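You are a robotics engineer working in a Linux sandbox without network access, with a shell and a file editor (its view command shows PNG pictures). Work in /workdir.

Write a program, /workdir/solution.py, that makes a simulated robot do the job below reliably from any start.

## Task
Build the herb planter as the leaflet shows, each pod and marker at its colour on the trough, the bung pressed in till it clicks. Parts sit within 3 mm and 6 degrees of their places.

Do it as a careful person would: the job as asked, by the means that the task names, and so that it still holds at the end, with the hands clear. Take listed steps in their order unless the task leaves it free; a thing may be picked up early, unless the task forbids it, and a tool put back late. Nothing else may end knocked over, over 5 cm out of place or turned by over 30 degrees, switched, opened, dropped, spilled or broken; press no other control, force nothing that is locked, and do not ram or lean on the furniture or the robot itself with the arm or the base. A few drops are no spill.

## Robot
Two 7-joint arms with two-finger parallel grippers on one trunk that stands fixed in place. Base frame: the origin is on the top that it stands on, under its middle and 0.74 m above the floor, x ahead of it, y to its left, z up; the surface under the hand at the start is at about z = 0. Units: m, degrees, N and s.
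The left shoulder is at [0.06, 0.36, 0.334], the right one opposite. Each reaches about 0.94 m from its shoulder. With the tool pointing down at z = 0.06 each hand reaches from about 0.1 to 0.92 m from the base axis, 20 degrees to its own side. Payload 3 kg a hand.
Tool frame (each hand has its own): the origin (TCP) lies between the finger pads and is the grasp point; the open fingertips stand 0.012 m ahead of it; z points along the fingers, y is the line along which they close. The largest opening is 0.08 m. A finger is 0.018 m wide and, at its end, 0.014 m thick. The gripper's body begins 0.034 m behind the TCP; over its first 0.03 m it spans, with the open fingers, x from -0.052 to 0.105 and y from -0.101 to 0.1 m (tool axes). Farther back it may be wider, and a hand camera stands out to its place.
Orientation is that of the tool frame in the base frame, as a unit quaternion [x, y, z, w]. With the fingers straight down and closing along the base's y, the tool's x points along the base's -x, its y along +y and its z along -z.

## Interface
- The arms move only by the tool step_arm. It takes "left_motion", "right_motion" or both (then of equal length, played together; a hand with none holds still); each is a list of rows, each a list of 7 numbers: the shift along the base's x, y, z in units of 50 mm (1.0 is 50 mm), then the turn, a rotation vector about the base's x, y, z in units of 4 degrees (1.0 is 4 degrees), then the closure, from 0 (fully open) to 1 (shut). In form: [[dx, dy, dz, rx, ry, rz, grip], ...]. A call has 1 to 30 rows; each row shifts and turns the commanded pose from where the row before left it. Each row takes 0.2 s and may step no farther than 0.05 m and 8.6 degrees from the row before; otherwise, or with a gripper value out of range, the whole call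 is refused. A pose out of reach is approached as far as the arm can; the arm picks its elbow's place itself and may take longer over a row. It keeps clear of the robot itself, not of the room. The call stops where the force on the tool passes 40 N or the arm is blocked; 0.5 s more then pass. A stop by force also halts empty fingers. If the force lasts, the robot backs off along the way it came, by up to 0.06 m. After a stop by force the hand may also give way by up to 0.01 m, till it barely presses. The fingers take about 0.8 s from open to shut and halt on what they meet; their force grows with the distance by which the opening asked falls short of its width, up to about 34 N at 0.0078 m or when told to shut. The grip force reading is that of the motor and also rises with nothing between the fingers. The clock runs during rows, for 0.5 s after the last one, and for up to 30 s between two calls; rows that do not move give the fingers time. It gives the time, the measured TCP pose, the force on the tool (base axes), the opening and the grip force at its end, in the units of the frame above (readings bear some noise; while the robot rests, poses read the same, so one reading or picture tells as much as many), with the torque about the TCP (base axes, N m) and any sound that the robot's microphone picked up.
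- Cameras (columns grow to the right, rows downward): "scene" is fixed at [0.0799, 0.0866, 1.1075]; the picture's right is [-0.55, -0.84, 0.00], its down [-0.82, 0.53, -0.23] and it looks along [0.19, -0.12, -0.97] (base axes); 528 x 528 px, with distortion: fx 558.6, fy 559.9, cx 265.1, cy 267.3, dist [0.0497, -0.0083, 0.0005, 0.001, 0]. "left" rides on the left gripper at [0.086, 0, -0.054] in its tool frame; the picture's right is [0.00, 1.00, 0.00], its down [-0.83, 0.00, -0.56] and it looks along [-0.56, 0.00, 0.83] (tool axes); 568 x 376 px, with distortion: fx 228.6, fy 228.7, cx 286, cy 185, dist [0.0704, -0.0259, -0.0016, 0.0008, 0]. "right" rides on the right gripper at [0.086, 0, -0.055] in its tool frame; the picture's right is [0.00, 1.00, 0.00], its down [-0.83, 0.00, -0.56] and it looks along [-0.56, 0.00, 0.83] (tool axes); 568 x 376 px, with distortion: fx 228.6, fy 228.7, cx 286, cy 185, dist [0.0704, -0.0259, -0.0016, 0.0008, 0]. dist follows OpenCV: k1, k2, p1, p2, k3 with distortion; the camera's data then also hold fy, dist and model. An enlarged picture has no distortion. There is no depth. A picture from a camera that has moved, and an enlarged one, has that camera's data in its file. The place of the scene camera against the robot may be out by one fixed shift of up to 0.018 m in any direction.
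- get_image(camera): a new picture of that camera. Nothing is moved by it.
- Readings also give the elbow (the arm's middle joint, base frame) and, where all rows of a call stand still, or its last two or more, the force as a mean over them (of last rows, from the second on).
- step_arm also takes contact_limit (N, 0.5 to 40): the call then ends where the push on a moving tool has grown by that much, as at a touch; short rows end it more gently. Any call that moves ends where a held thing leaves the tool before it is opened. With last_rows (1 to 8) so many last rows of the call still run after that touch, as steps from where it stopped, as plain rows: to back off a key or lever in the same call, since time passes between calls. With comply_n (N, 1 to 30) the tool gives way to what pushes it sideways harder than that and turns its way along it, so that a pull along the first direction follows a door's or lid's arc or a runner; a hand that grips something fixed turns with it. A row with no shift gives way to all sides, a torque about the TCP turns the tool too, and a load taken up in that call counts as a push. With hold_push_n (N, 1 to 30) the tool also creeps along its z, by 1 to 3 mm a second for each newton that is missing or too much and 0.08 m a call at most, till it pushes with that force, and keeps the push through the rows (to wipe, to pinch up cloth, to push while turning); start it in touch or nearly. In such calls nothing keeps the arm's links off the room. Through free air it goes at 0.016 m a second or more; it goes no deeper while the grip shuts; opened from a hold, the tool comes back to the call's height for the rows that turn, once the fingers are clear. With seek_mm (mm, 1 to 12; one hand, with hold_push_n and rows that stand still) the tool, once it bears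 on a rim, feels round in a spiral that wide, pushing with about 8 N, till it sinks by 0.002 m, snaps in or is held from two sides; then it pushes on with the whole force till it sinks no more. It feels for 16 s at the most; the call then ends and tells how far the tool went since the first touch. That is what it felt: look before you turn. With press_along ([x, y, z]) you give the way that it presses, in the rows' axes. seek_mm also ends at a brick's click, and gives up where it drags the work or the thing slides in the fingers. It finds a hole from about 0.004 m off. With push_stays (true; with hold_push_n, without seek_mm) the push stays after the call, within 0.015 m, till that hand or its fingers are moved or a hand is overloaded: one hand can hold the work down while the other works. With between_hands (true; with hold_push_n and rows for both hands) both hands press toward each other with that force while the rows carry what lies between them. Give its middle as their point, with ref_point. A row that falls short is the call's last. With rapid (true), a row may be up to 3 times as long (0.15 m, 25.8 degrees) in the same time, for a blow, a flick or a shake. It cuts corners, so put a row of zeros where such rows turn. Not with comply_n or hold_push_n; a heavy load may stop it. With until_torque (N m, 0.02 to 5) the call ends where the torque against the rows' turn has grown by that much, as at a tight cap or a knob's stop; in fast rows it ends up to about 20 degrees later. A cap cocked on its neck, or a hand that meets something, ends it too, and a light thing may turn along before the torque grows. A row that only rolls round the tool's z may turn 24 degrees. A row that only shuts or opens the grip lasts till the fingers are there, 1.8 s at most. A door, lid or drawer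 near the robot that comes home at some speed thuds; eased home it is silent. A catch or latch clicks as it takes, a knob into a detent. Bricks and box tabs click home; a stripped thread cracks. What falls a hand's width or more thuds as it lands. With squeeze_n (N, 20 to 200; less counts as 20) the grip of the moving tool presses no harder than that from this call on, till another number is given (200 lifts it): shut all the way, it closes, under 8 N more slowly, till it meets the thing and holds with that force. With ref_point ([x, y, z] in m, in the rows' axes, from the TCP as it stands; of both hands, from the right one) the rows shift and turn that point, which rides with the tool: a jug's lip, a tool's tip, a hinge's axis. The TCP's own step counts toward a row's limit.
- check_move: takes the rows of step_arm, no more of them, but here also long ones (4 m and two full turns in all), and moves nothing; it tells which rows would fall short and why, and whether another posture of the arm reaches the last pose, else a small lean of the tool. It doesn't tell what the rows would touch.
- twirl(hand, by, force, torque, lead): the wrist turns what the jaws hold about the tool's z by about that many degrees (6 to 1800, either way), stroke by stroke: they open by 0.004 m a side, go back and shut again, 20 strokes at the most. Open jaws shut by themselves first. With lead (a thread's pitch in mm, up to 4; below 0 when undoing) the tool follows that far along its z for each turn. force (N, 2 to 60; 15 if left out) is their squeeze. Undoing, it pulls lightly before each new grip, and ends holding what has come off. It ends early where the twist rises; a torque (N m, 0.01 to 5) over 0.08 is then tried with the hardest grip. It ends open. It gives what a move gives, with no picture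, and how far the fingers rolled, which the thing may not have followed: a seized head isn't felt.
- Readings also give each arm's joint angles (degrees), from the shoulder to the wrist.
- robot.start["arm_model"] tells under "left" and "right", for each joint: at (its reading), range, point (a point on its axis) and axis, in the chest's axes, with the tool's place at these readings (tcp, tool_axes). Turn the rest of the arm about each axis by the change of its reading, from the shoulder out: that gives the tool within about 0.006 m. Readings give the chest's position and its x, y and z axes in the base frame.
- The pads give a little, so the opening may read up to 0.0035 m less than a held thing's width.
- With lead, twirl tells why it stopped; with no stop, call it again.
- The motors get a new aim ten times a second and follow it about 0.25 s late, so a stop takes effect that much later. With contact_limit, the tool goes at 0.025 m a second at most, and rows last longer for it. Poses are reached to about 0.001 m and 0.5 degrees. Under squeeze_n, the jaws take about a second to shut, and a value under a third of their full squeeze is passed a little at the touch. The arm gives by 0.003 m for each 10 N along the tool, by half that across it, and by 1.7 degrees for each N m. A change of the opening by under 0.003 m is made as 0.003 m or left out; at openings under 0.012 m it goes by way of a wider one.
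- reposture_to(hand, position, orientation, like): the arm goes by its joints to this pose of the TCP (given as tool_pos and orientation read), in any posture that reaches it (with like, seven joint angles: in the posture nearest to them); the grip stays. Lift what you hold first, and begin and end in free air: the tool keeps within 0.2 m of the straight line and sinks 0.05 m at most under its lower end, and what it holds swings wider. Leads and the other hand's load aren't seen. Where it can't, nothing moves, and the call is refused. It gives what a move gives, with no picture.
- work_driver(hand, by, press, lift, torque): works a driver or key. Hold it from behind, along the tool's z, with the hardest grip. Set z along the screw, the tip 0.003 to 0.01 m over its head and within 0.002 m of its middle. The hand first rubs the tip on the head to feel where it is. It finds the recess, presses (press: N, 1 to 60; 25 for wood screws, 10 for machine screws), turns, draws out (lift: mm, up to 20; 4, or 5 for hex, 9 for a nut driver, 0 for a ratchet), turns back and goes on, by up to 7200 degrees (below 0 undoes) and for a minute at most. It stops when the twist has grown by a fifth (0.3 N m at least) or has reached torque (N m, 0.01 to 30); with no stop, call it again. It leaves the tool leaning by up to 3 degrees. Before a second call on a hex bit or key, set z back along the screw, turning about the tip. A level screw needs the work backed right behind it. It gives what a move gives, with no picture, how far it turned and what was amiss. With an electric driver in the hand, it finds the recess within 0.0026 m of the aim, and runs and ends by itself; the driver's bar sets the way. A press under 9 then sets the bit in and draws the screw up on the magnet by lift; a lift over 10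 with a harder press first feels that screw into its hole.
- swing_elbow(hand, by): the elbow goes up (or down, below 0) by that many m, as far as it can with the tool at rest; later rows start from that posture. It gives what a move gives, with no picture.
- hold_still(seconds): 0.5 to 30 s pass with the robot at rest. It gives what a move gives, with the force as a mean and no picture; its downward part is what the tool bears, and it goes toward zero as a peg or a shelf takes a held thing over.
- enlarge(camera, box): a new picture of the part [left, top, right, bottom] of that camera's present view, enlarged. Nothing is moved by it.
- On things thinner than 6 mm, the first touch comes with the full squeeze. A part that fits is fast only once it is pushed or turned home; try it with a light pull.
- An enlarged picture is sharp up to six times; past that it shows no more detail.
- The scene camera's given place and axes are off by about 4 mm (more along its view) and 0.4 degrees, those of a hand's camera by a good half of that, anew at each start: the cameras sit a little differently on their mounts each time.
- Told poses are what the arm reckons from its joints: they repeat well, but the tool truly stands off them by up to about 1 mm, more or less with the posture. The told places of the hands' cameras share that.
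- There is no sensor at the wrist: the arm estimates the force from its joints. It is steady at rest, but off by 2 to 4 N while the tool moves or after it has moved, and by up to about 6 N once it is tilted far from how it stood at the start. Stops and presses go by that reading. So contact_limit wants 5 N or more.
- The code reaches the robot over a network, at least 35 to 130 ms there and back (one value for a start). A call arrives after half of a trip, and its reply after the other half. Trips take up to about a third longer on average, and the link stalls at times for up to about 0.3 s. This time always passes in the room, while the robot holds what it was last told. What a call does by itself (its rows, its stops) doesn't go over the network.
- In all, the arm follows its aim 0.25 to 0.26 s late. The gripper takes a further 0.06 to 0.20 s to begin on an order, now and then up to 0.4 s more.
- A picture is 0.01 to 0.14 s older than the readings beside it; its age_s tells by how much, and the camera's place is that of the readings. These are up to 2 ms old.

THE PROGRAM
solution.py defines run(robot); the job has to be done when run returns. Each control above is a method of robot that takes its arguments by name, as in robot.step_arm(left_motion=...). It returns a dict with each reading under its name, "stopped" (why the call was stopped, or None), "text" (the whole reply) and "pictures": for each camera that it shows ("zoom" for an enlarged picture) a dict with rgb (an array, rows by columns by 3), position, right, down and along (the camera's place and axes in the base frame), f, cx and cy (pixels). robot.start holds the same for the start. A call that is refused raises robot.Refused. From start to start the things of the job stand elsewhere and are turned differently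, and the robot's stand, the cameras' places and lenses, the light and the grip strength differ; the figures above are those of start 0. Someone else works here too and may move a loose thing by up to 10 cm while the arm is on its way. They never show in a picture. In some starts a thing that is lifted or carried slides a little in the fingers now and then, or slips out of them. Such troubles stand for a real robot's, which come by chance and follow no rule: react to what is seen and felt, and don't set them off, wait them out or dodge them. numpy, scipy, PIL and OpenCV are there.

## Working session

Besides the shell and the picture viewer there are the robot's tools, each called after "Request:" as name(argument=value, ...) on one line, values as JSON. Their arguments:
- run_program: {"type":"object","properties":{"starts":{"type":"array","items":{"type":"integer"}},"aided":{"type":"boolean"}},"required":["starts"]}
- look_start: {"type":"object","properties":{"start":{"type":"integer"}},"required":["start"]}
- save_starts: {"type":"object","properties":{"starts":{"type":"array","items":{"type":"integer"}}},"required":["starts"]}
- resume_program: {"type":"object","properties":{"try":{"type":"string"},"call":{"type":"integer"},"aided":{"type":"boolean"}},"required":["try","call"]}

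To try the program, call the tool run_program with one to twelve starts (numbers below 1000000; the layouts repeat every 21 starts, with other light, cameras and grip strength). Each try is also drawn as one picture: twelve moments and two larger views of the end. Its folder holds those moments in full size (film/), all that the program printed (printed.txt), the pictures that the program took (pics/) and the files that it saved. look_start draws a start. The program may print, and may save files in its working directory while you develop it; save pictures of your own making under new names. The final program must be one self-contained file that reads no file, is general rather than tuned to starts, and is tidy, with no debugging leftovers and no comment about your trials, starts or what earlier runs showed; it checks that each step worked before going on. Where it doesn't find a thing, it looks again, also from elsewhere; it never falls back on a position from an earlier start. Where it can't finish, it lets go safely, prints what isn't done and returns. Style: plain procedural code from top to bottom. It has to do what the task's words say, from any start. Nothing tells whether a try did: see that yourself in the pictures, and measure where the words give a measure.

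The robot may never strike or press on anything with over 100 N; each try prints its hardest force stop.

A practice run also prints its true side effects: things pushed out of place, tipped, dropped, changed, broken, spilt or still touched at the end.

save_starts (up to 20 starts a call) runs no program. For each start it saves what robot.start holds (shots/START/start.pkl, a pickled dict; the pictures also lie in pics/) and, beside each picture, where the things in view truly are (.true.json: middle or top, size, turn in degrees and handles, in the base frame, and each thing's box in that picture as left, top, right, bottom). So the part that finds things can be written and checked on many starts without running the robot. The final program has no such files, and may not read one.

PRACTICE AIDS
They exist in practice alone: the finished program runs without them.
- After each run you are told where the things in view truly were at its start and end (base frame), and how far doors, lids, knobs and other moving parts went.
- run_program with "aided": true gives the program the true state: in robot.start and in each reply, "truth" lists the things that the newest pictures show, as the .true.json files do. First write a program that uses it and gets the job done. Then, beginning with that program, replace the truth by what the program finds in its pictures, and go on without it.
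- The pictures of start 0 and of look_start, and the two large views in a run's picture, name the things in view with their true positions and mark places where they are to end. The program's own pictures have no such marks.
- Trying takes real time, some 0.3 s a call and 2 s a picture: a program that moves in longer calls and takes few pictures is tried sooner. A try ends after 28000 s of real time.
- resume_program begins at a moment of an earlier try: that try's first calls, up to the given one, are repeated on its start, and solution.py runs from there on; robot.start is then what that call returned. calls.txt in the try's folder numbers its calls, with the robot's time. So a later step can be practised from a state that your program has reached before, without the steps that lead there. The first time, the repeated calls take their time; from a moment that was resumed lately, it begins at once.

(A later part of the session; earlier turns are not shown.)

```bash
cd /workdir && ls -la . src dev && wc -l src/*.py && cat src/00_head.py src/10_math.py src/20_parts.py
```

```text
.:
total 56
drwxr-xr-x  8 agent agent  4096 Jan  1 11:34 .
drwxr-xr-x 22 root  root   4096 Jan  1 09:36 ..
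drwxr-xr-x  2 agent agent  4096 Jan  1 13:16 dev
drwxr-xr-x  2 agent agent  4096 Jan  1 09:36 pics
drwxr-xr-x 27 agent agent  4096 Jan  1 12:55 runs
drwxr-xr-x 22 agent agent  4096 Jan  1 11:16 shots
-rw-r--r--  1 agent agent 23836 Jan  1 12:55 solution.py
drwxr-xr-x  2 agent agent  4096 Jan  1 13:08 src
drwxr-xr-x  3 agent agent  4096 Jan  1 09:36 start0

dev:
total 14656
drwxr-xr-x 2 agent agent    4096 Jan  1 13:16 .
drwxr-xr-x 8 agent agent    4096 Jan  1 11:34 ..
-rw-r--r-- 1 agent agent    1175 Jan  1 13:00 c1.py
-rw-r--r-- 1 agent agent    1300 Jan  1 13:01 c2.py
-rw-r--r-- 1 agent agent    1282 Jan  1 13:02 c3.py
-rw-r--r-- 1 agent agent 3863958 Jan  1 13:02 cols.pkl
-rw-r--r-- 1 agent agent    2359 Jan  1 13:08 dims.py
-rw-r--r-- 1 agent agent     960 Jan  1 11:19 e1.py
-rw-r--r-- 1 agent agent    1442 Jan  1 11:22 e2.py
-rw-r--r-- 1 agent agent    2039 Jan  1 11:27 e3.py
-rw-r--r-- 1 agent agent    2243 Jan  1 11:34 e4.py
-rw-r--r-- 1 agent agent    4013 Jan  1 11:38 e5.py
-rw-r--r-- 1 agent agent    1021 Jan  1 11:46 e6.py
-rw-r--r-- 1 agent agent    4171 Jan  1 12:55 e7.py
-rw-r--r-- 1 agent agent    1333 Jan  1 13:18 f1.py
-rw-r--r-- 1 agent agent     472 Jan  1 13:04 f2.py
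-rw-r--r-- 1 agent agent    1322 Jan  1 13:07 f3.py
-rw-r--r-- 1 agent agent     766 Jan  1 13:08 f4.py
-rw-r--r-- 1 agent agent     560 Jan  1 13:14 f5.py
-rw-r--r-- 1 agent agent     753 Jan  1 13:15 f6.py
-rw-r--r-- 1 agent agent    1476 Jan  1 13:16 f7.py
-rw-r--r-- 1 agent agent 1555617 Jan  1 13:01 fits.pkl
-rw-r--r-- 1 agent agent    1449 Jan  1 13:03 lib.py
-rw-r--r-- 1 agent agent     216 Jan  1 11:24 m1.py
-rw-r--r-- 1 agent agent    1110 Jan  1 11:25 m2.py
-rw-r--r-- 1 agent agent     604 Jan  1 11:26 m3.py
-rw-r--r-- 1 agent agent    1052 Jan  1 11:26 m4.py
-rw-r--r-- 1 agent agent     846 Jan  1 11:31 m5.py
-rw-r--r-- 1 agent agent    2456 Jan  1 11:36 m6.py
-rw-r--r-- 1 agent agent     794 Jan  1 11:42 m7.py
-rw-r--r-- 1 agent agent     927 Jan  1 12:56 m8.py
-rw-r--r-- 1 agent agent     822 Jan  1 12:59 m9.py
-rw-r--r-- 1 agent agent    5085 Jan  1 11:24 meas.py
-rw-r--r-- 1 agent agent     732 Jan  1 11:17 mont.py
-rw-r--r-- 1 agent agent 3684600 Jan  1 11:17 mont0.png
-rw-r--r-- 1 agent agent 3954694 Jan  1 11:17 mont1.png
-rw-r--r-- 1 agent agent  923672 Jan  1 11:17 mont2.png
-rw-r--r-- 1 agent agent     754 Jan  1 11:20 show.py
-rw-r--r-- 1 agent agent     366 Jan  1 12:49 sv.py
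-rw-r--r-- 1 agent agent     658 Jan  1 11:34 t1.py
-rw-r--r-- 1 agent agent     545 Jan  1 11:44 t2.py
-rw-r--r-- 1 agent agent  855137 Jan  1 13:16 v.png
-rw-r--r-- 1 agent agent    2548 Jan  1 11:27 xlib.py

src:
total 80
drwxr-xr-x 2 agent agent  4096 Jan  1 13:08 .
drwxr-xr-x 8 agent agent  4096 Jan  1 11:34 ..
-rw-r--r-- 1 agent agent   205 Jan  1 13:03 00_head.py
-rw-r--r-- 1 agent agent  5636 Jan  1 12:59 10_math.py
-rw-r--r-- 1 agent agent  5337 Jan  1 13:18 20_parts.py
-rw-r--r-- 1 agent agent  3794 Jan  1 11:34 30_kin.py
-rw-r--r-- 1 agent agent  6950 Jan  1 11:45 32_clear.py
-rw-r--r-- 1 agent agent  5093 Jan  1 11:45 40_move.py
-rw-r--r-- 1 agent agent  3888 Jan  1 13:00 50_cam.py
-rw-r--r-- 1 agent agent  3393 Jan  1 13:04 55_colour.py
-rw-r--r-- 1 agent agent 10873 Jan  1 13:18 60_fit.py
-rw-r--r-- 1 agent agent  8909 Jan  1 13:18 65_find.py
    6 src/00_head.py
  149 src/10_math.py
  109 src/20_parts.py
   79 src/30_kin.py
  129 src/32_clear.py
  118 src/40_move.py
   75 src/50_cam.py
   68 src/55_colour.py
  191 src/60_fit.py
  160 src/65_find.py
 1084 total
"""Builds the herb planter with two arms. Lengths are in mm and angles in degrees throughout."""
from functools import lru_cache

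import cv2
import numpy as np
from scipy.spatial.transform import Rotation
# ---------------------------------------------------------------- small geometry

UP = np.array([0.0, 0.0, 1.0])
DOWN = np.diag([-1.0, 1.0, -1.0])


def unit(v):
    v = np.asarray(v, float)
    return v / np.maximum(np.linalg.norm(v, axis=-1, keepdims=True), 1e-12)


def rot(axis, degrees):
    """Rotation matrices about the axis 0, 1 or 2."""
    a = np.radians(np.asarray(degrees, float))
    m = np.zeros(a.shape + (3, 3))
    i, j = (axis + 1) % 3, (axis + 2) % 3
    m[..., axis, axis] = 1
    m[..., i, i] = m[..., j, j] = np.cos(a)
    m[..., j, i] = np.sin(a)
    m[..., i, j] = -np.sin(a)
    return m


def turn(vector):
    return Rotation.from_rotvec(vector, degrees=True).as_matrix()


def turn_between(start, end):
    return Rotation.from_matrix(end[:3, :3] @ start[:3, :3].T).as_rotvec(degrees=True)


def frame(place=(0, 0, 0), axes=np.eye(3)):
    """4 x 4 poses from places and axes."""
    place, axes = np.asarray(place, float), np.asarray(axes, float)
    pose = np.zeros(np.broadcast_shapes(place.shape[:-1], axes.shape[:-2]) + (4, 4))
    pose[..., :3, :3], pose[..., :3, 3], pose[..., 3, 3] = axes, place, 1
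    return pose


def inverse(pose):
    back = np.swapaxes(pose[..., :3, :3], -1, -2)
    return frame(-(back @ pose[..., :3, 3:])[..., 0], back)


def carry(pose, points):
    """Points given in a frame, expressed outside it."""
    points = np.asarray(points, float)
    if pose.ndim == 2:
        return points @ pose[:3, :3].T + pose[:3, 3]
    return points @ np.swapaxes(pose[..., :3, :3], -1, -2) + pose[..., None, :3, 3]


def shifted(pose, by):
    pose = pose.copy()
    pose[..., :3, 3] += by
    return pose


def tip_onto(start, end):
    """The least rotation that takes one direction to another."""
    start, end = unit(start), unit(end)
    axis = np.cross(start, end)
    if np.linalg.norm(axis) < 1e-9:
        axis = np.cross(start, [0.8, 0.6, 0.01])
    return turn(unit(axis) * angle(start, end))


def angle(a, b):
    return np.degrees(np.arccos(np.clip((unit(a) * unit(b)).sum(-1), -1, 1)))


def heading(direction):
    return np.degrees(np.arctan2(direction[1], direction[0]))


def wrapped(degrees):
    return (degrees + 180) % 360 - 180


def box(low, high):
    low, high = np.array(low, float), np.array(high, float)
    return 'box', frame((low + high) / 2), (high - low) / 2


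def drum(radius, bottom, top, x=0, y=0, top_radius=None):
    return 'drum', frame([x, y, (bottom + top) / 2]), np.array([radius, top_radius or radius, (top - bottom) / 2])


def placed(pose, solids):
    return [(shape, pose @ at, size) for shape, at, size in solids]


def distance(solids, points, cap=1000.0):
    """Signed distance from points to the nearest of some boxes and drums, up to a cap."""
    flat = points.reshape(-1, 3).astype(np.float32)
    best = np.full(len(flat), cap, np.float32)
    columns = np.ascontiguousarray(flat.T)
    low, high = columns.min(1), columns.max(1)
    for shape, at, size in solids:
        reach = np.abs(at[:3, :3]) @ (size if shape == 'box' else [size[:2].max(), size[:2].max(), size[2]]) + cap
        if (at[:3, 3] - reach > high).any() or (at[:3, 3] + reach < low).any():
            continue
        near = np.abs(columns[0] - np.float32(at[0, 3])) < reach[0]
        near &= np.abs(columns[1] - np.float32(at[1, 3])) < reach[1]
        near &= np.abs(columns[2] - np.float32(at[2, 3])) < reach[2]
        index = np.flatnonzero(near)
        x, y, z = at[:3, :3].T @ (columns[:, index] - at[:3, 3:])
        if shape == 'drum':
            over = np.array([np.hypot(x, y) - np.interp(z, [-size[2], size[2]], size[:2]), np.abs(z) - size[2]])
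        else:
            over = np.abs([x, y, z]) - size[:, None]
        gap = np.sqrt((np.maximum(over, 0) ** 2).sum(0)) + np.minimum(over.max(0), 0)
        best[index] = np.minimum(best[index], gap)
    return best.reshape(points.shape[:-1])


def ray_entry(solid, eye, directions):
    """How far rays go before they enter a solid; infinite where they miss it."""
    shape, at, size = solid
    start, way = (eye - at[:3, 3]) @ at[:3, :3], directions @ at[:3, :3] + 1e-12
    one, two = (-size - start) / way, (size - start) / way
    near, far = np.minimum(one, two), np.maximum(one, two)
    if shape == 'box':
        depth = near.max(1)
        return np.where((depth <= far.min(1)) & (depth > 0), depth, np.inf)
    slope = (size[1] - size[0]) / (2 * size[2])
    radius, growth = size[:2].mean() + slope * start[2], slope * way[:, 2]
    a, b = (way[:, :2] ** 2).sum(1) - growth ** 2, way[:, :2] @ start[:2] - radius * growth
    c = start[:2] @ start[:2] - radius ** 2
    near, far, square = near[:, 2], far[:, 2], b * b - a * c
    side = (-b - np.sqrt(np.abs(square))) / (a + 1e-15)
    depth = np.where(a * near ** 2 + 2 * b * near + c <= 0, near,
                     np.where((square > 0) & (side >= near) & (side <= far), side, np.inf))
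    return np.where(depth > 0, depth, np.inf)


def hidden(solids, eye, points):
    """Which points lie behind a solid, seen from the eye."""
    ranges = np.linalg.norm(points - eye, axis=1)
    directions = (points - eye) / ranges[:, None]
    covered = np.zeros(len(points), bool)
    if len(solids) and len(points):
        centres = np.array([at[:3, 3] for _, at, _ in solids]) - eye
        along = np.clip(centres @ directions.T, 0, ranges)
        misses = (centres ** 2).sum(1)[:, None] - along * (2 * centres @ directions.T - along)
        for solid, miss in zip(solids, misses.min(1)):
            if miss < solid[2] @ solid[2]:
                covered |= ray_entry(solid, eye, directions) < ranges - 1
    return covered
# ---------------------------------------------------------------- the kit

HERBS = ('green', 'purple', 'yellow')
TOP = 72.0
MAT_TOP = 10.0
PITCH = 66.0


def slab(length, width, bottom, top, x=0, y=0):
    return box([x - length / 2, y - width / 2, bottom], [x + length / 2, y + width / 2, top])


def hole(radius, height, x=0, y=0):
    return 'mark', drum(radius, height - 0.02, height + 0.02, x, y)


# Each kind of part as coloured pieces, standing upright on its own origin. A mark is drawn on a face.
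PIECES = {
    'trough': [('trough', slab(330, 105, TOP - 0.1, TOP)), ('mark', slab(200.7, 58.7, TOP, TOP + 0.02, 0, 8)),
               hole(7.18, TOP, -148, 8), hole(7.18, TOP, 148, 8), hole(10.9, TOP, -121, -30), hole(10.07, TOP, 121, -30)]
    + [('mark', slab(12.5, 4.5, TOP, TOP + 0.02, k * PITCH, -39)) for k in (-1, 0, 1)],
    'plate': [('cream', slab(200, 58, 0, 15))] + [hole(21.4, z, k * PITCH) for k in (-1, 0, 1) for z in (0, 15)],
    'basket': [('black', drum(26, 47, 55)), ('black', drum(21, 43, 47)), ('black', drum(16.7, 0, 43, top_radius=21)),
               hole(19.2, 55)],
    'dome': [('cream', drum(8, 39, 52)), ('cream', drum(8, 52, 53, top_radius=7)), ('clear', drum(29.5, 0, 34)),
             ('clear', drum(29.5, 34, 39, top_radius=24))],
    'bung': [('orange', drum(13.75, 8, 20)), ('orange', drum(13.75, 20, 21, top_radius=12.75)),
             ('orange', drum(10.6, 1.5, 8)), ('orange', drum(9.1, 0, 1.5, top_radius=10.6))],
    'tube': [('teal', drum(7, 2, 82)), ('clear', drum(9.8, 0, 84))],
    'float': [('red', drum(6.25, 78, 100)), ('red', drum(2.5, 22, 78)), ('white', drum(6.5, 0, 22))],
    'post': [('wood', drum(7, 2, 158)), ('wood', drum(5.5, 0, 2, top_radius=7)), ('wood', drum(4, 158, 168.5)),
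             ('wood', drum(4, 168.5, 170, top_radius=2.7))],
    'bar': [('white', slab(330, 32, 0, 13)), ('mark', slab(241, 8, 13, 13.02))]
    + [hole(4.57, z, x) for x in (-148, 148) for z in (0, 13)],
    'leaflet': [('cream', slab(420, 0.2, 5, 315))],
}
for herb in HERBS:
    PIECES[herb + ' pod'] = [(herb, drum(17.3, 54, 62)), (herb, drum(17.3, 62, 63, top_radius=16.3)),
                             ('brown', drum(17.28, 43, 54)), ('brown', drum(13.4, 0, 43, top_radius=17.28))]
    PIECES[herb + ' marker'] = [(herb, slab(34, 4, 16, 46)), (herb, slab(12, 4, 0, 16))]


def solids_of(kind):
    return [solid for colour, solid in PIECES[kind] if colour != 'mark']


@lru_cache(None)
def corners_of(kind):
    """The corners of the box that just holds a part."""
    halves = [(at[:3, 3], size if shape == 'box' else np.array([size[:2].max(), size[:2].max(), size[2]]))
              for shape, at, size in solids_of(kind)]
    ends = np.min([middle - half for middle, half in halves], 0), np.max([middle + half for middle, half in halves], 0)
    return np.array([[ends[i][0], ends[j][1], ends[k][2]] for i in (0, 1) for j in (0, 1) for k in (0, 1)])


def middle_of(kind):
    return corners_of(kind).mean(0)


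def span_of(kind):
    return np.ptp(corners_of(kind), axis=0).max()


# The mat with its holders and the stands of the lamp bar, in the trough's frame.
FIXTURES = ([box([-400, -141, -5], [385, 158, MAT_TOP]), drum(13, 10, 28, -290, 72), drum(13, 10, 28, -355, 72),
             drum(12, 10, 28, -355, -28), drum(15, 10, 28, -355, -93)]
            + [slab(42, 14, 10, 27, -290, v) for v in (2, -53, -108)]
            + [drum(22, 10, 19, -225, v) for v in (-92.5, -17.5, 57.5)] + [slab(14, 24, 10, 48, u, 117.3) for u in (-125, 125)])
HOLDERS = {'post': [(-290, 72, 10), (-355, 72, 10)], 'float': [(-355, -28, 10)], 'tube': [(-355, -93, 10)],
           'marker': [(-290, v, 11) for v in (2, -53, -108)], 'bar': [(0, 117.3, 49)]}
TROUGH_BODY = slab(330, 105, 0, TOP)

# The tilts at which each kind can come to rest.
RESTS = {'trough': [0], 'plate': [0, 90], 'basket': [0, 80, 180], 'dome': [0, 90, 139], 'bung': [0, 68, 90, 180], 'pod': [0, 86, 180],
         'tube': [0, 90], 'float': [0, 90], 'post': [0, 90], 'bar': [0, 90, 180], 'marker': [0, 90]}


def family(kind):
    return kind.split()[-1]


def is_round(kind):
    return solids_of(kind)[0][0] == 'drum'


@lru_cache(None)
def surface_of(kind, spacing=5.0):
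    """Points all over a part's surface."""
    clouds = []
    for shape, at, size in solids_of(kind):
        steps = [np.linspace(-1, 1, int(2 * half / spacing) + 2) for half in size]
        if shape == 'box':
            cloud = np.stack(np.meshgrid(*steps), -1).reshape(-1, 3)
            cloud = cloud[np.abs(cloud).max(1) == 1] * size
        else:
            around = np.linspace(0, 2 * np.pi, 4 * int(1.5 * size[0] / spacing + 2), endpoint=False)
            rings = [(np.interp(z, [-1, 1], size[:2]), z * size[2]) for z in steps[2]]
            rings += [(share * size[k], z * size[2]) for k, z in enumerate((-1, 1)) for share in (0.3, 0.65)]
            cloud = np.array([(r * np.cos(a), r * np.sin(a), z) for r, z in rings for a in around])
        clouds.append(carry(at, cloud))
    return np.vstack(clouds)


def resting(kind, tilt, yaw, spot):
    """A part's pose with its middle over a spot and its lowest point at the spot's height."""
    axes = rot(2, yaw) @ rot(0, tilt)
    place = np.array(spot, float) - axes @ middle_of(kind)
    place[2] = spot[2] - (surface_of(kind) @ axes[2]).min()
    return frame(place, axes)
```

```bash
cd /workdir && cat src/30_kin.py src/32_clear.py src/40_move.py
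```

```text
# ---------------------------------------------------------------- the arms' kinematics

HANDS = ('left', 'right')
OTHER = {'left': 'right', 'right': 'left'}
SHOULDER = {'left': np.array([60.0, 360.0, 334.0]), 'right': np.array([60.0, -360.0, 334.0])}
SIGNS = {'left': np.array([-1, 1, -1, 1, -1, 1, -1]), 'right': np.ones(7)}
JOINT_LOW = np.array([-164.0, -99, -164, 6, -164, -33, -209])
JOINT_HIGH = np.array([164.0, 99, 164, 174, 164, 179, 119])
UPPER_ARM = np.array([82.5, 0, 316])
FOREARM = np.array([-82.5, 0, 384])
WRIST_TO_TCP = np.array([-88, 0, 207.1])


def link_frames(hand, joints):
    """Poses of the shoulder, upper arm, elbow, forearm, wrist and tool."""
    q = np.moveaxis(np.asarray(joints, float) * SIGNS[hand], -1, 0)
    shoulder = frame(SHOULDER[hand], rot(2, q[0]))
    upper = shoulder @ frame(axes=rot(1, q[1]) @ rot(2, q[2]))
    elbow = upper @ frame(UPPER_ARM, rot(1, q[3]))
    fore = elbow @ frame(FOREARM, rot(2, q[4]))
    wrist = fore @ frame(axes=rot(1, q[5]))
    return [shoulder, upper, elbow, fore, wrist, wrist @ frame(WRIST_TO_TCP, rot(2, q[6]))]


def tool_at(hand, joints):
    return link_frames(hand, joints)[-1]


def joint_room(joints):
    return np.minimum(joints - JOINT_LOW, JOINT_HIGH - joints).min(-1)


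def postures(hand, pose, last=np.arange(-201.0, 112, 4)):
    """All postures within the joints' ranges that give a tool pose, for these angles of the last joint."""
    q7 = np.asarray(last, float) * SIGNS[hand][6]
    axes = pose[:3, :3] @ rot(2, -q7)
    back = SHOULDER[hand] - (pose[:3, 3] - axes @ WRIST_TO_TCP)
    a, b = np.linalg.norm(UPPER_ARM), np.linalg.norm(FOREARM)
    bend = ((back ** 2).sum(1) - a * a - b * b) / (2 * a * b)
    q4 = np.degrees(np.arccos(np.clip(bend, -1, 1))) + angle(UPPER_ARM, FOREARM)
    in_elbow = -rot(1, -q4) @ UPPER_ARM - FOREARM
    in_wrist = np.einsum('nji,nj->ni', axes, back)
    sine = -in_wrist[:, 1] / in_elbow[:, 0]
    valid = (np.abs(bend) < 1) & (np.abs(sine) < 1)
    found = []
    first = np.degrees(np.arcsin(np.clip(sine, -1, 1)))
    for q5 in (first, wrapped(180 - first)):
        q6 = np.degrees(np.arctan2(np.cos(np.radians(q5)) * in_elbow[:, 0], in_elbow[:, 2])
                        - np.arctan2(in_wrist[:, 0], in_wrist[:, 2]))
        m = axes @ rot(1, -q6) @ rot(2, -q5) @ rot(1, -q4)
        for side in (1, -1):
            q1 = np.degrees(np.arctan2(side * m[:, 1, 2], side * m[:, 0, 2]))
            q2 = side * np.degrees(np.arccos(np.clip(m[:, 2, 2], -1, 1)))
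            q3 = np.degrees(np.arctan2(side * m[:, 2, 1], -side * m[:, 2, 0]))
            found.append(np.stack([q1, q2, q3, q4, q5, wrapped(q6), q7], 1)[valid] * SIGNS[hand])
    found = np.concatenate(found)
    return found[joint_room(found) > 0]


def follow(hand, joints, poses):
    """The postures that small joint steps lead to along some tool poses, or None where they can't."""
    q, track = np.array(joints, float), []
    for pose in poses:
        for _ in range(12):
            tools = tool_at(hand, q + np.vstack([np.zeros(7), np.eye(7) * 0.01]))
            miss = np.concatenate([pose[:3, 3] - tools[0, :3, 3], 4 * turn_between(tools[0], pose)])
            if np.linalg.norm(miss) < 0.3:
                break
            spin = tools[1:, :3, :3] @ tools[0, :3, :3].T
            rates = 100 * np.hstack([tools[1:, :3, 3] - tools[0, :3, 3], 4 * np.degrees(spin[:, [2, 0, 1], [1, 2, 0]])])
            free = np.clip(np.minimum(q - JOINT_LOW, JOINT_HIGH - q) / 10, 0.05, 1)[:, None] * rates
            step = free @ np.linalg.solve(rates.T @ free + 0.01 * np.eye(6), miss)
            q = q + step * min(1, 12 / np.abs(step).max())
        else:
            return None
        if joint_room(q) < 1.5:
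            return None
        track.append(q)
    return np.array(track)
# ---------------------------------------------------------------- keeping clear

# Balls (x, y, z, radius) that fill the links, in the frames of link_frames.
LINK_BALLS = [
    [(0, 0, -190, 62), (0, 0, -130, 62), (0, -35, -65, 62), (0, -65, 0, 64), (0, 0, 0, 64), (0, 65, 0, 64)],
    [(0, 35, 65, 62), (0, 0, 125, 62), (0, 0, 185, 62), (20, 0, 240, 62), (55, 35, 285, 58), (82, 55, 316, 60)],
    [(0, -55, 0, 60), (-40, -35, 40, 58), (-82, 0, 100, 60), (-82, 0, 160, 60)],
    [(0, 45, -180, 48), (0, 80, -130, 35), (0, 88, -80, 38), (0, 82, 0, 52), (0, 30, 0, 54)],
    [(0, 0, 0, 52), (-44, 0, 0, 48), (-88, 0, -35, 48), (-88, 0, 10, 48), (-88, 0, 55, 46)],
    [(0, 0, -135, 46), (0, -65, -125, 26), (0, 60, -112, 14), (0, 88, -105, 16)],
]
BALL_LINK = np.concatenate([[link] * len(balls) for link, balls in enumerate(LINK_BALLS)])
BALL_RADII = np.concatenate(LINK_BALLS)[:, 3]
PALM_BALLS = np.array(
    [(x, y, -42, 8) for x in (-12, 0, 12) for y in np.linspace(-92, 92, 19)]
    + [(0, y, z, 21) for z in (-60, -82) for y in np.linspace(-81, 81, 11)]
    + [(x, y, -50, 6) for x in (-47, -36) for y in (-11, 0, 11)]
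    + [(-41, y, z, 14) for y in (-5, 5) for z in (-62, -76)]
    + [(92, -8, -66, 20), (92, 8, -66, 20), (35, 0, -90, 9), (50, 0, -84, 9), (65, 0, -78, 9)], float)
FINGER_BALLS = np.array(
    [(x, y, 9, 3) for x in (-4, 0, 4) for y in (3, 7, 11.5)]
    + [(x, y, z, 3) for x in (-6.5, 0, 6.5) for y in (3, 11.5) for z in (6, 0, -5)]
    + [(x, y, z, 4) for x in (-7, 0, 7) for y, z in ((15, -12), (21, -20), (22, -28))]
    + [(x, y, z, 4) for x in (-7, 7) for y, z in ((12, -13), (17, -24))], float)
ROOM = ([box([-400, -1200, -100], [1000, 1200, 0]), box([-160, -35, 90], [82, 35, 150]),
         drum(52, 0, 100), box([-400, -35, 100], [30, 35, 450]), box([-400, -50, 450], [-40, 50, 1100])]
        + [drum(78, 0, 145, 60, y) for y in (-360, 360)]
        + [box([-100, y - 95, 0], [105, y + 95, 22]) for y in (-360, 360)]
        + [box([-100, y - 75, 0], [60, y + 75, 110]) for y in (-360, 360)])


def finger_balls(opening):
    one = FINGER_BALLS + [0, opening / 2, 0, 0]
    return np.vstack([one, one * [1, -1, 1, 1]])


def ball_gap(solids, poses, balls, cap=40):
    """For each pose, the room between the balls that ride on it and the solids."""
    gaps = distance(solids, carry(poses, balls[:, :3]), cap + balls[:, 3].max()) - balls[:, 3]
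    return np.minimum(gaps.min(-1), cap)


def arm_balls(hand, joints):
    frames = link_frames(hand, joints)
    centres = [carry(at, np.array(balls, float)[:, :3]) for at, balls in zip(frames, LINK_BALLS)]
    return np.concatenate(centres, -2), frames[-1]


def pair_gap(centres, radii, others, other_radii):
    apart = np.linalg.norm(centres[..., :, None, :] - others[..., None, :, :], axis=-1)
    return (apart - radii[:, None] - other_radii).min((-1, -2))


def arm_gap(hand, joints, solids, other_joints, load=None):
    """For each posture, the room between the arm's links and the room, the other arm and the arm itself."""
    centres, tools = arm_balls(hand, joints)
    moving = BALL_LINK > 0
    gap = (distance(solids, centres[:, moving], 110) - BALL_RADII[moving]).min(-1)
    hull = np.array([(0, y, -65, 42) for y in (-70, -25, 25, 70)] + [(92, 0, -66, 28), (-40, 0, -62, 24)]
                    + [(0, y, -10, 26) for y in (-42, 0, 42)], float)
    others, other_tool = arm_balls(OTHER[hand], other_joints)
    others = np.vstack([others, carry(other_tool, hull[:, :3])])
    other_radii = np.concatenate([BALL_RADII, hull[:, 3]])
    if load is not None:
        hull = np.vstack([hull, load[::max(1, len(load) // 24)]])
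    ends = np.concatenate([centres[:, BALL_LINK > 2], carry(tools, hull[:, :3])], 1)
    end_radii = np.concatenate([BALL_RADII[BALL_LINK > 2], hull[:, 3]])
    middle = (BALL_LINK == 1) | (BALL_LINK == 2)
    trunk = np.arange(len(BALL_LINK)) < 8
    return np.min([gap, pair_gap(ends, end_radii, others, other_radii),
                   pair_gap(centres[:, middle], BALL_RADII[middle], others, other_radii) - 15,
                   pair_gap(ends, end_radii, centres[:, trunk], BALL_RADII[trunk]) + 5], 0)


def posture_cost(hand, joints):
    """Low for a natural posture: elbow up, wrist not flipped, joints away from their ends."""
    elbow = link_frames(hand, joints)[2][..., 2, 3]
    room = np.minimum(joints - JOINT_LOW, JOINT_HIGH - joints)
    return ((np.maximum(0, 20 - room) ** 2).sum(-1) / 40 + np.maximum(0, 640 - elbow) / 30
            + np.abs(joints[..., [0, 2, 4]]).sum(-1) / 60 + np.maximum(0, 22 - joints[..., 3] + 30) / 3)


def joint_line(start, end):
    count = int(np.abs(end - start).sum() / 2.5) + 2
    return start + np.linspace(0, 1, count)[:, None] * (end - start)


def line_is_free(hand, start, end, scene, margin):
    """Whether the arm, with its hand and load, passes from one posture to another with this margin."""
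    joints = joint_line(start, end)
    tools = tool_at(hand, joints)
    if ball_gap(scene['solids'], tools, scene['balls']).min() < margin:
        return False
    return arm_gap(hand, joints[::2], scene['solids'], scene['other'], scene['load']).min() >= margin


def joint_route(hand, start, end, scene):
    """Postures to pass through from start to end, or None."""
    ends = np.array([start, end])
    room = min(ball_gap(scene['solids'], tool_at(hand, ends), scene['balls']).min(),
               arm_gap(hand, ends, scene['solids'], scene['other'], scene['load']).min())
    margin = min(14, room - 3)
    if line_is_free(hand, start, end, scene, margin):
        return [end]
    tools = tool_at(hand, ends)
    for rise in (30, 70, 120, 180):
        height = tools[:, 2, 3].max() + rise
        tracks = [follow(hand, q, [shifted(tool, UP * (height - tool[2, 3]) * k / 4) for k in range(1, 5)])
                  for q, tool in zip(ends, tools)]
        stops = [track[-1] for track in tracks if track is not None]
        for middle in [[stop] for stop in stops] + [stops]:
            route = [start] + middle + [end]
            if all(line_is_free(hand, a, b, scene, margin) for a, b in zip(route, route[1:])):
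                return route[1:]
    chance = np.random.default_rng(0)
    trees = [[[start]], [[end]]]
    for attempt in range(300):
        tree, far_tree = trees[attempt % 2], trees[1 - attempt % 2]
        aim = start + chance.random() * (end - start) + chance.normal(0, 15 + attempt / 6, 7)
        aim = np.clip(aim, JOINT_LOW + 8, JOINT_HIGH - 8)
        branch = min(tree, key=lambda path: np.abs(path[-1] - aim).sum())
        if not line_is_free(hand, branch[-1], aim, scene, margin):
            continue
        tree.append(branch + [aim])
        for path in sorted(far_tree, key=lambda path: np.abs(path[-1] - aim).sum())[:3]:
            if line_is_free(hand, aim, path[-1], scene, margin):
                route = tree[-1] + path[::-1]
                return (route if attempt % 2 == 0 else route[::-1])[1:]
    return None
# ---------------------------------------------------------------- moving

REST = np.array([-70.0, -30, 0, 115, 0, 95, -30])

# What is known at the moment: the robot's last readings, the hands' state and the things' poses.
now = {}


def note(reply):
    if 'left_tool_pos' in reply:
        now['readings'] = reply
        now['seen tool'] = {}
    return reply


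def reading(hand, name):
    return np.array(now['readings'][hand + '_' + name], float)


def joints_of(hand):
    return reading(hand, 'joint angles')


def opening_of(hand):
    return 1000 * float(reading(hand, 'opening'))


def tool_of(hand):
    """The tool's pose; a picture taken since the last move tells it more finely than the readings."""
    if hand in now['seen tool']:
        return now['seen tool'][hand]
    return frame(1000 * reading(hand, 'tool_pos') + now['tool offset'][hand],
                 Rotation.from_quat(reading(hand, 'orientation')).as_matrix())


def play(hand, rows, **options):
    """Runs rows of shifts (mm) and turns (degrees); gives the reason if they were stopped."""
    rows = [[float(v) for v in np.concatenate([row[:3] / 50, row[3:] / 4, [now['closure'][hand]]])] for row in rows]
    for first in range(0, len(rows), 30):
        reply = note(now['robot'].step_arm(**{hand + '_motion': rows[first:first + 30]}, **options))
        if reply['stopped']:
            return reply['stopped']
    return None


def rows_to(start, end, stride):
    step = np.concatenate([end[:3, 3] - start[:3, 3], turn_between(start, end)])
    count = int(np.ceil(max(1, np.linalg.norm(step[:3]) / stride, np.linalg.norm(step[3:]) / 5)))
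    return [step / count] * count


def glide(hand, pose, stride=20, rest=1, **options):
    """Takes the tool straight to a pose."""
    return play(hand, rows_to(tool_of(hand), pose, stride) + [np.zeros(6)] * rest, **options)


def set_jaws(hand, opening, **options):
    now['closure'][hand] = float(np.clip(1 - opening / 80, 0, 1))
    return play(hand, [np.zeros(6)] * (5 if opening else 7), **options)


def scene_for(hand, opening=None, other=None):
    """What a moving arm has to reckon with."""
    part = now['held'][hand]
    load = None if part is None else load_balls(part['kind'], part['in hand'])
    balls = [PALM_BALLS, finger_balls(opening_of(hand) if opening is None else opening)]
    return {'solids': solids_around(part), 'load': load, 'other': joints_of(OTHER[hand]) if other is None else other,
            'balls': np.vstack(balls + ([] if load is None else [load]))}


def swing(hand, joints):
    """Goes to a posture by the joints, in legs short enough for the tool to stay near a straight line."""
    start = joints_of(hand)
    places = tool_at(hand, joint_line(start, joints))[:, :3, 3]
    chord = places[0] + np.linspace(0, 1, len(places))[:, None] * (places[-1] - places[0])
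    if np.linalg.norm(places - chord, axis=1).max() > 150 or places[:, 2].min() < places[[0, -1], 2].min() - 30:
        return swing(hand, (start + joints) / 2) and swing(hand, joints)
    pose = tool_at(hand, joints)
    try:
        reply = note(now['robot'].reposture_to(hand=hand, position=(pose[:3, 3] / 1000).tolist(), like=joints.tolist(),
                                               orientation=Rotation.from_matrix(pose[:3, :3]).as_quat().tolist()))
    except now['robot'].Refused as refusal:
        print('The %s arm would not go there: %s' % (hand, refusal))
        return False
    return not reply['stopped']


def travel(hand, joints):
    """Goes to a posture through free air; the other arm makes way where it has to."""
    if np.abs(joints - joints_of(hand)).max() < 1:
        return True
    scene = scene_for(hand)
    in_the_way = arm_gap(hand, joint_line(joints_of(hand), joints)[::2], [], scene['other'], scene['load']).min() < 110
    if in_the_way and joints is not REST and np.abs(scene['other'] - REST).max() > 10:
        travel(OTHER[hand], REST)
        scene = scene_for(hand)
    route = joint_route(hand, joints_of(hand), joints, scene)
    return route is not None and all(swing(hand, stop) for stop in route)


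def best_posture(hand, poses, costs=None):
    """The handiest free posture that gives one of these tool poses, or None."""
    scene = scene_for(hand, other=REST)
    poses = np.array(poses)
    costs = np.zeros(len(poses)) if costs is None else np.array(costs, float)
    free = ball_gap(scene['solids'], poses, scene['balls']) > 17
    options = [(postures(hand, pose, np.arange(-197.0, 108, 8)), cost) for pose, cost in zip(poses[free], costs[free])]
    if not options:
        return None
    joints = np.concatenate([found for found, _ in options])
    costs = np.concatenate([np.full(len(found), cost) for found, cost in options])
    costs = costs + posture_cost(hand, joints) + np.abs(joints - joints_of(hand)).max(-1) / 60
    joints = joints[np.argsort(costs)][:400]
    joints = joints[joint_room(joints) > 4]
    if not len(joints):
        return None
    joints = joints[arm_gap(hand, joints, scene['solids'], REST, scene['load']) > 17]
    return joints[0] if len(joints) else None
```

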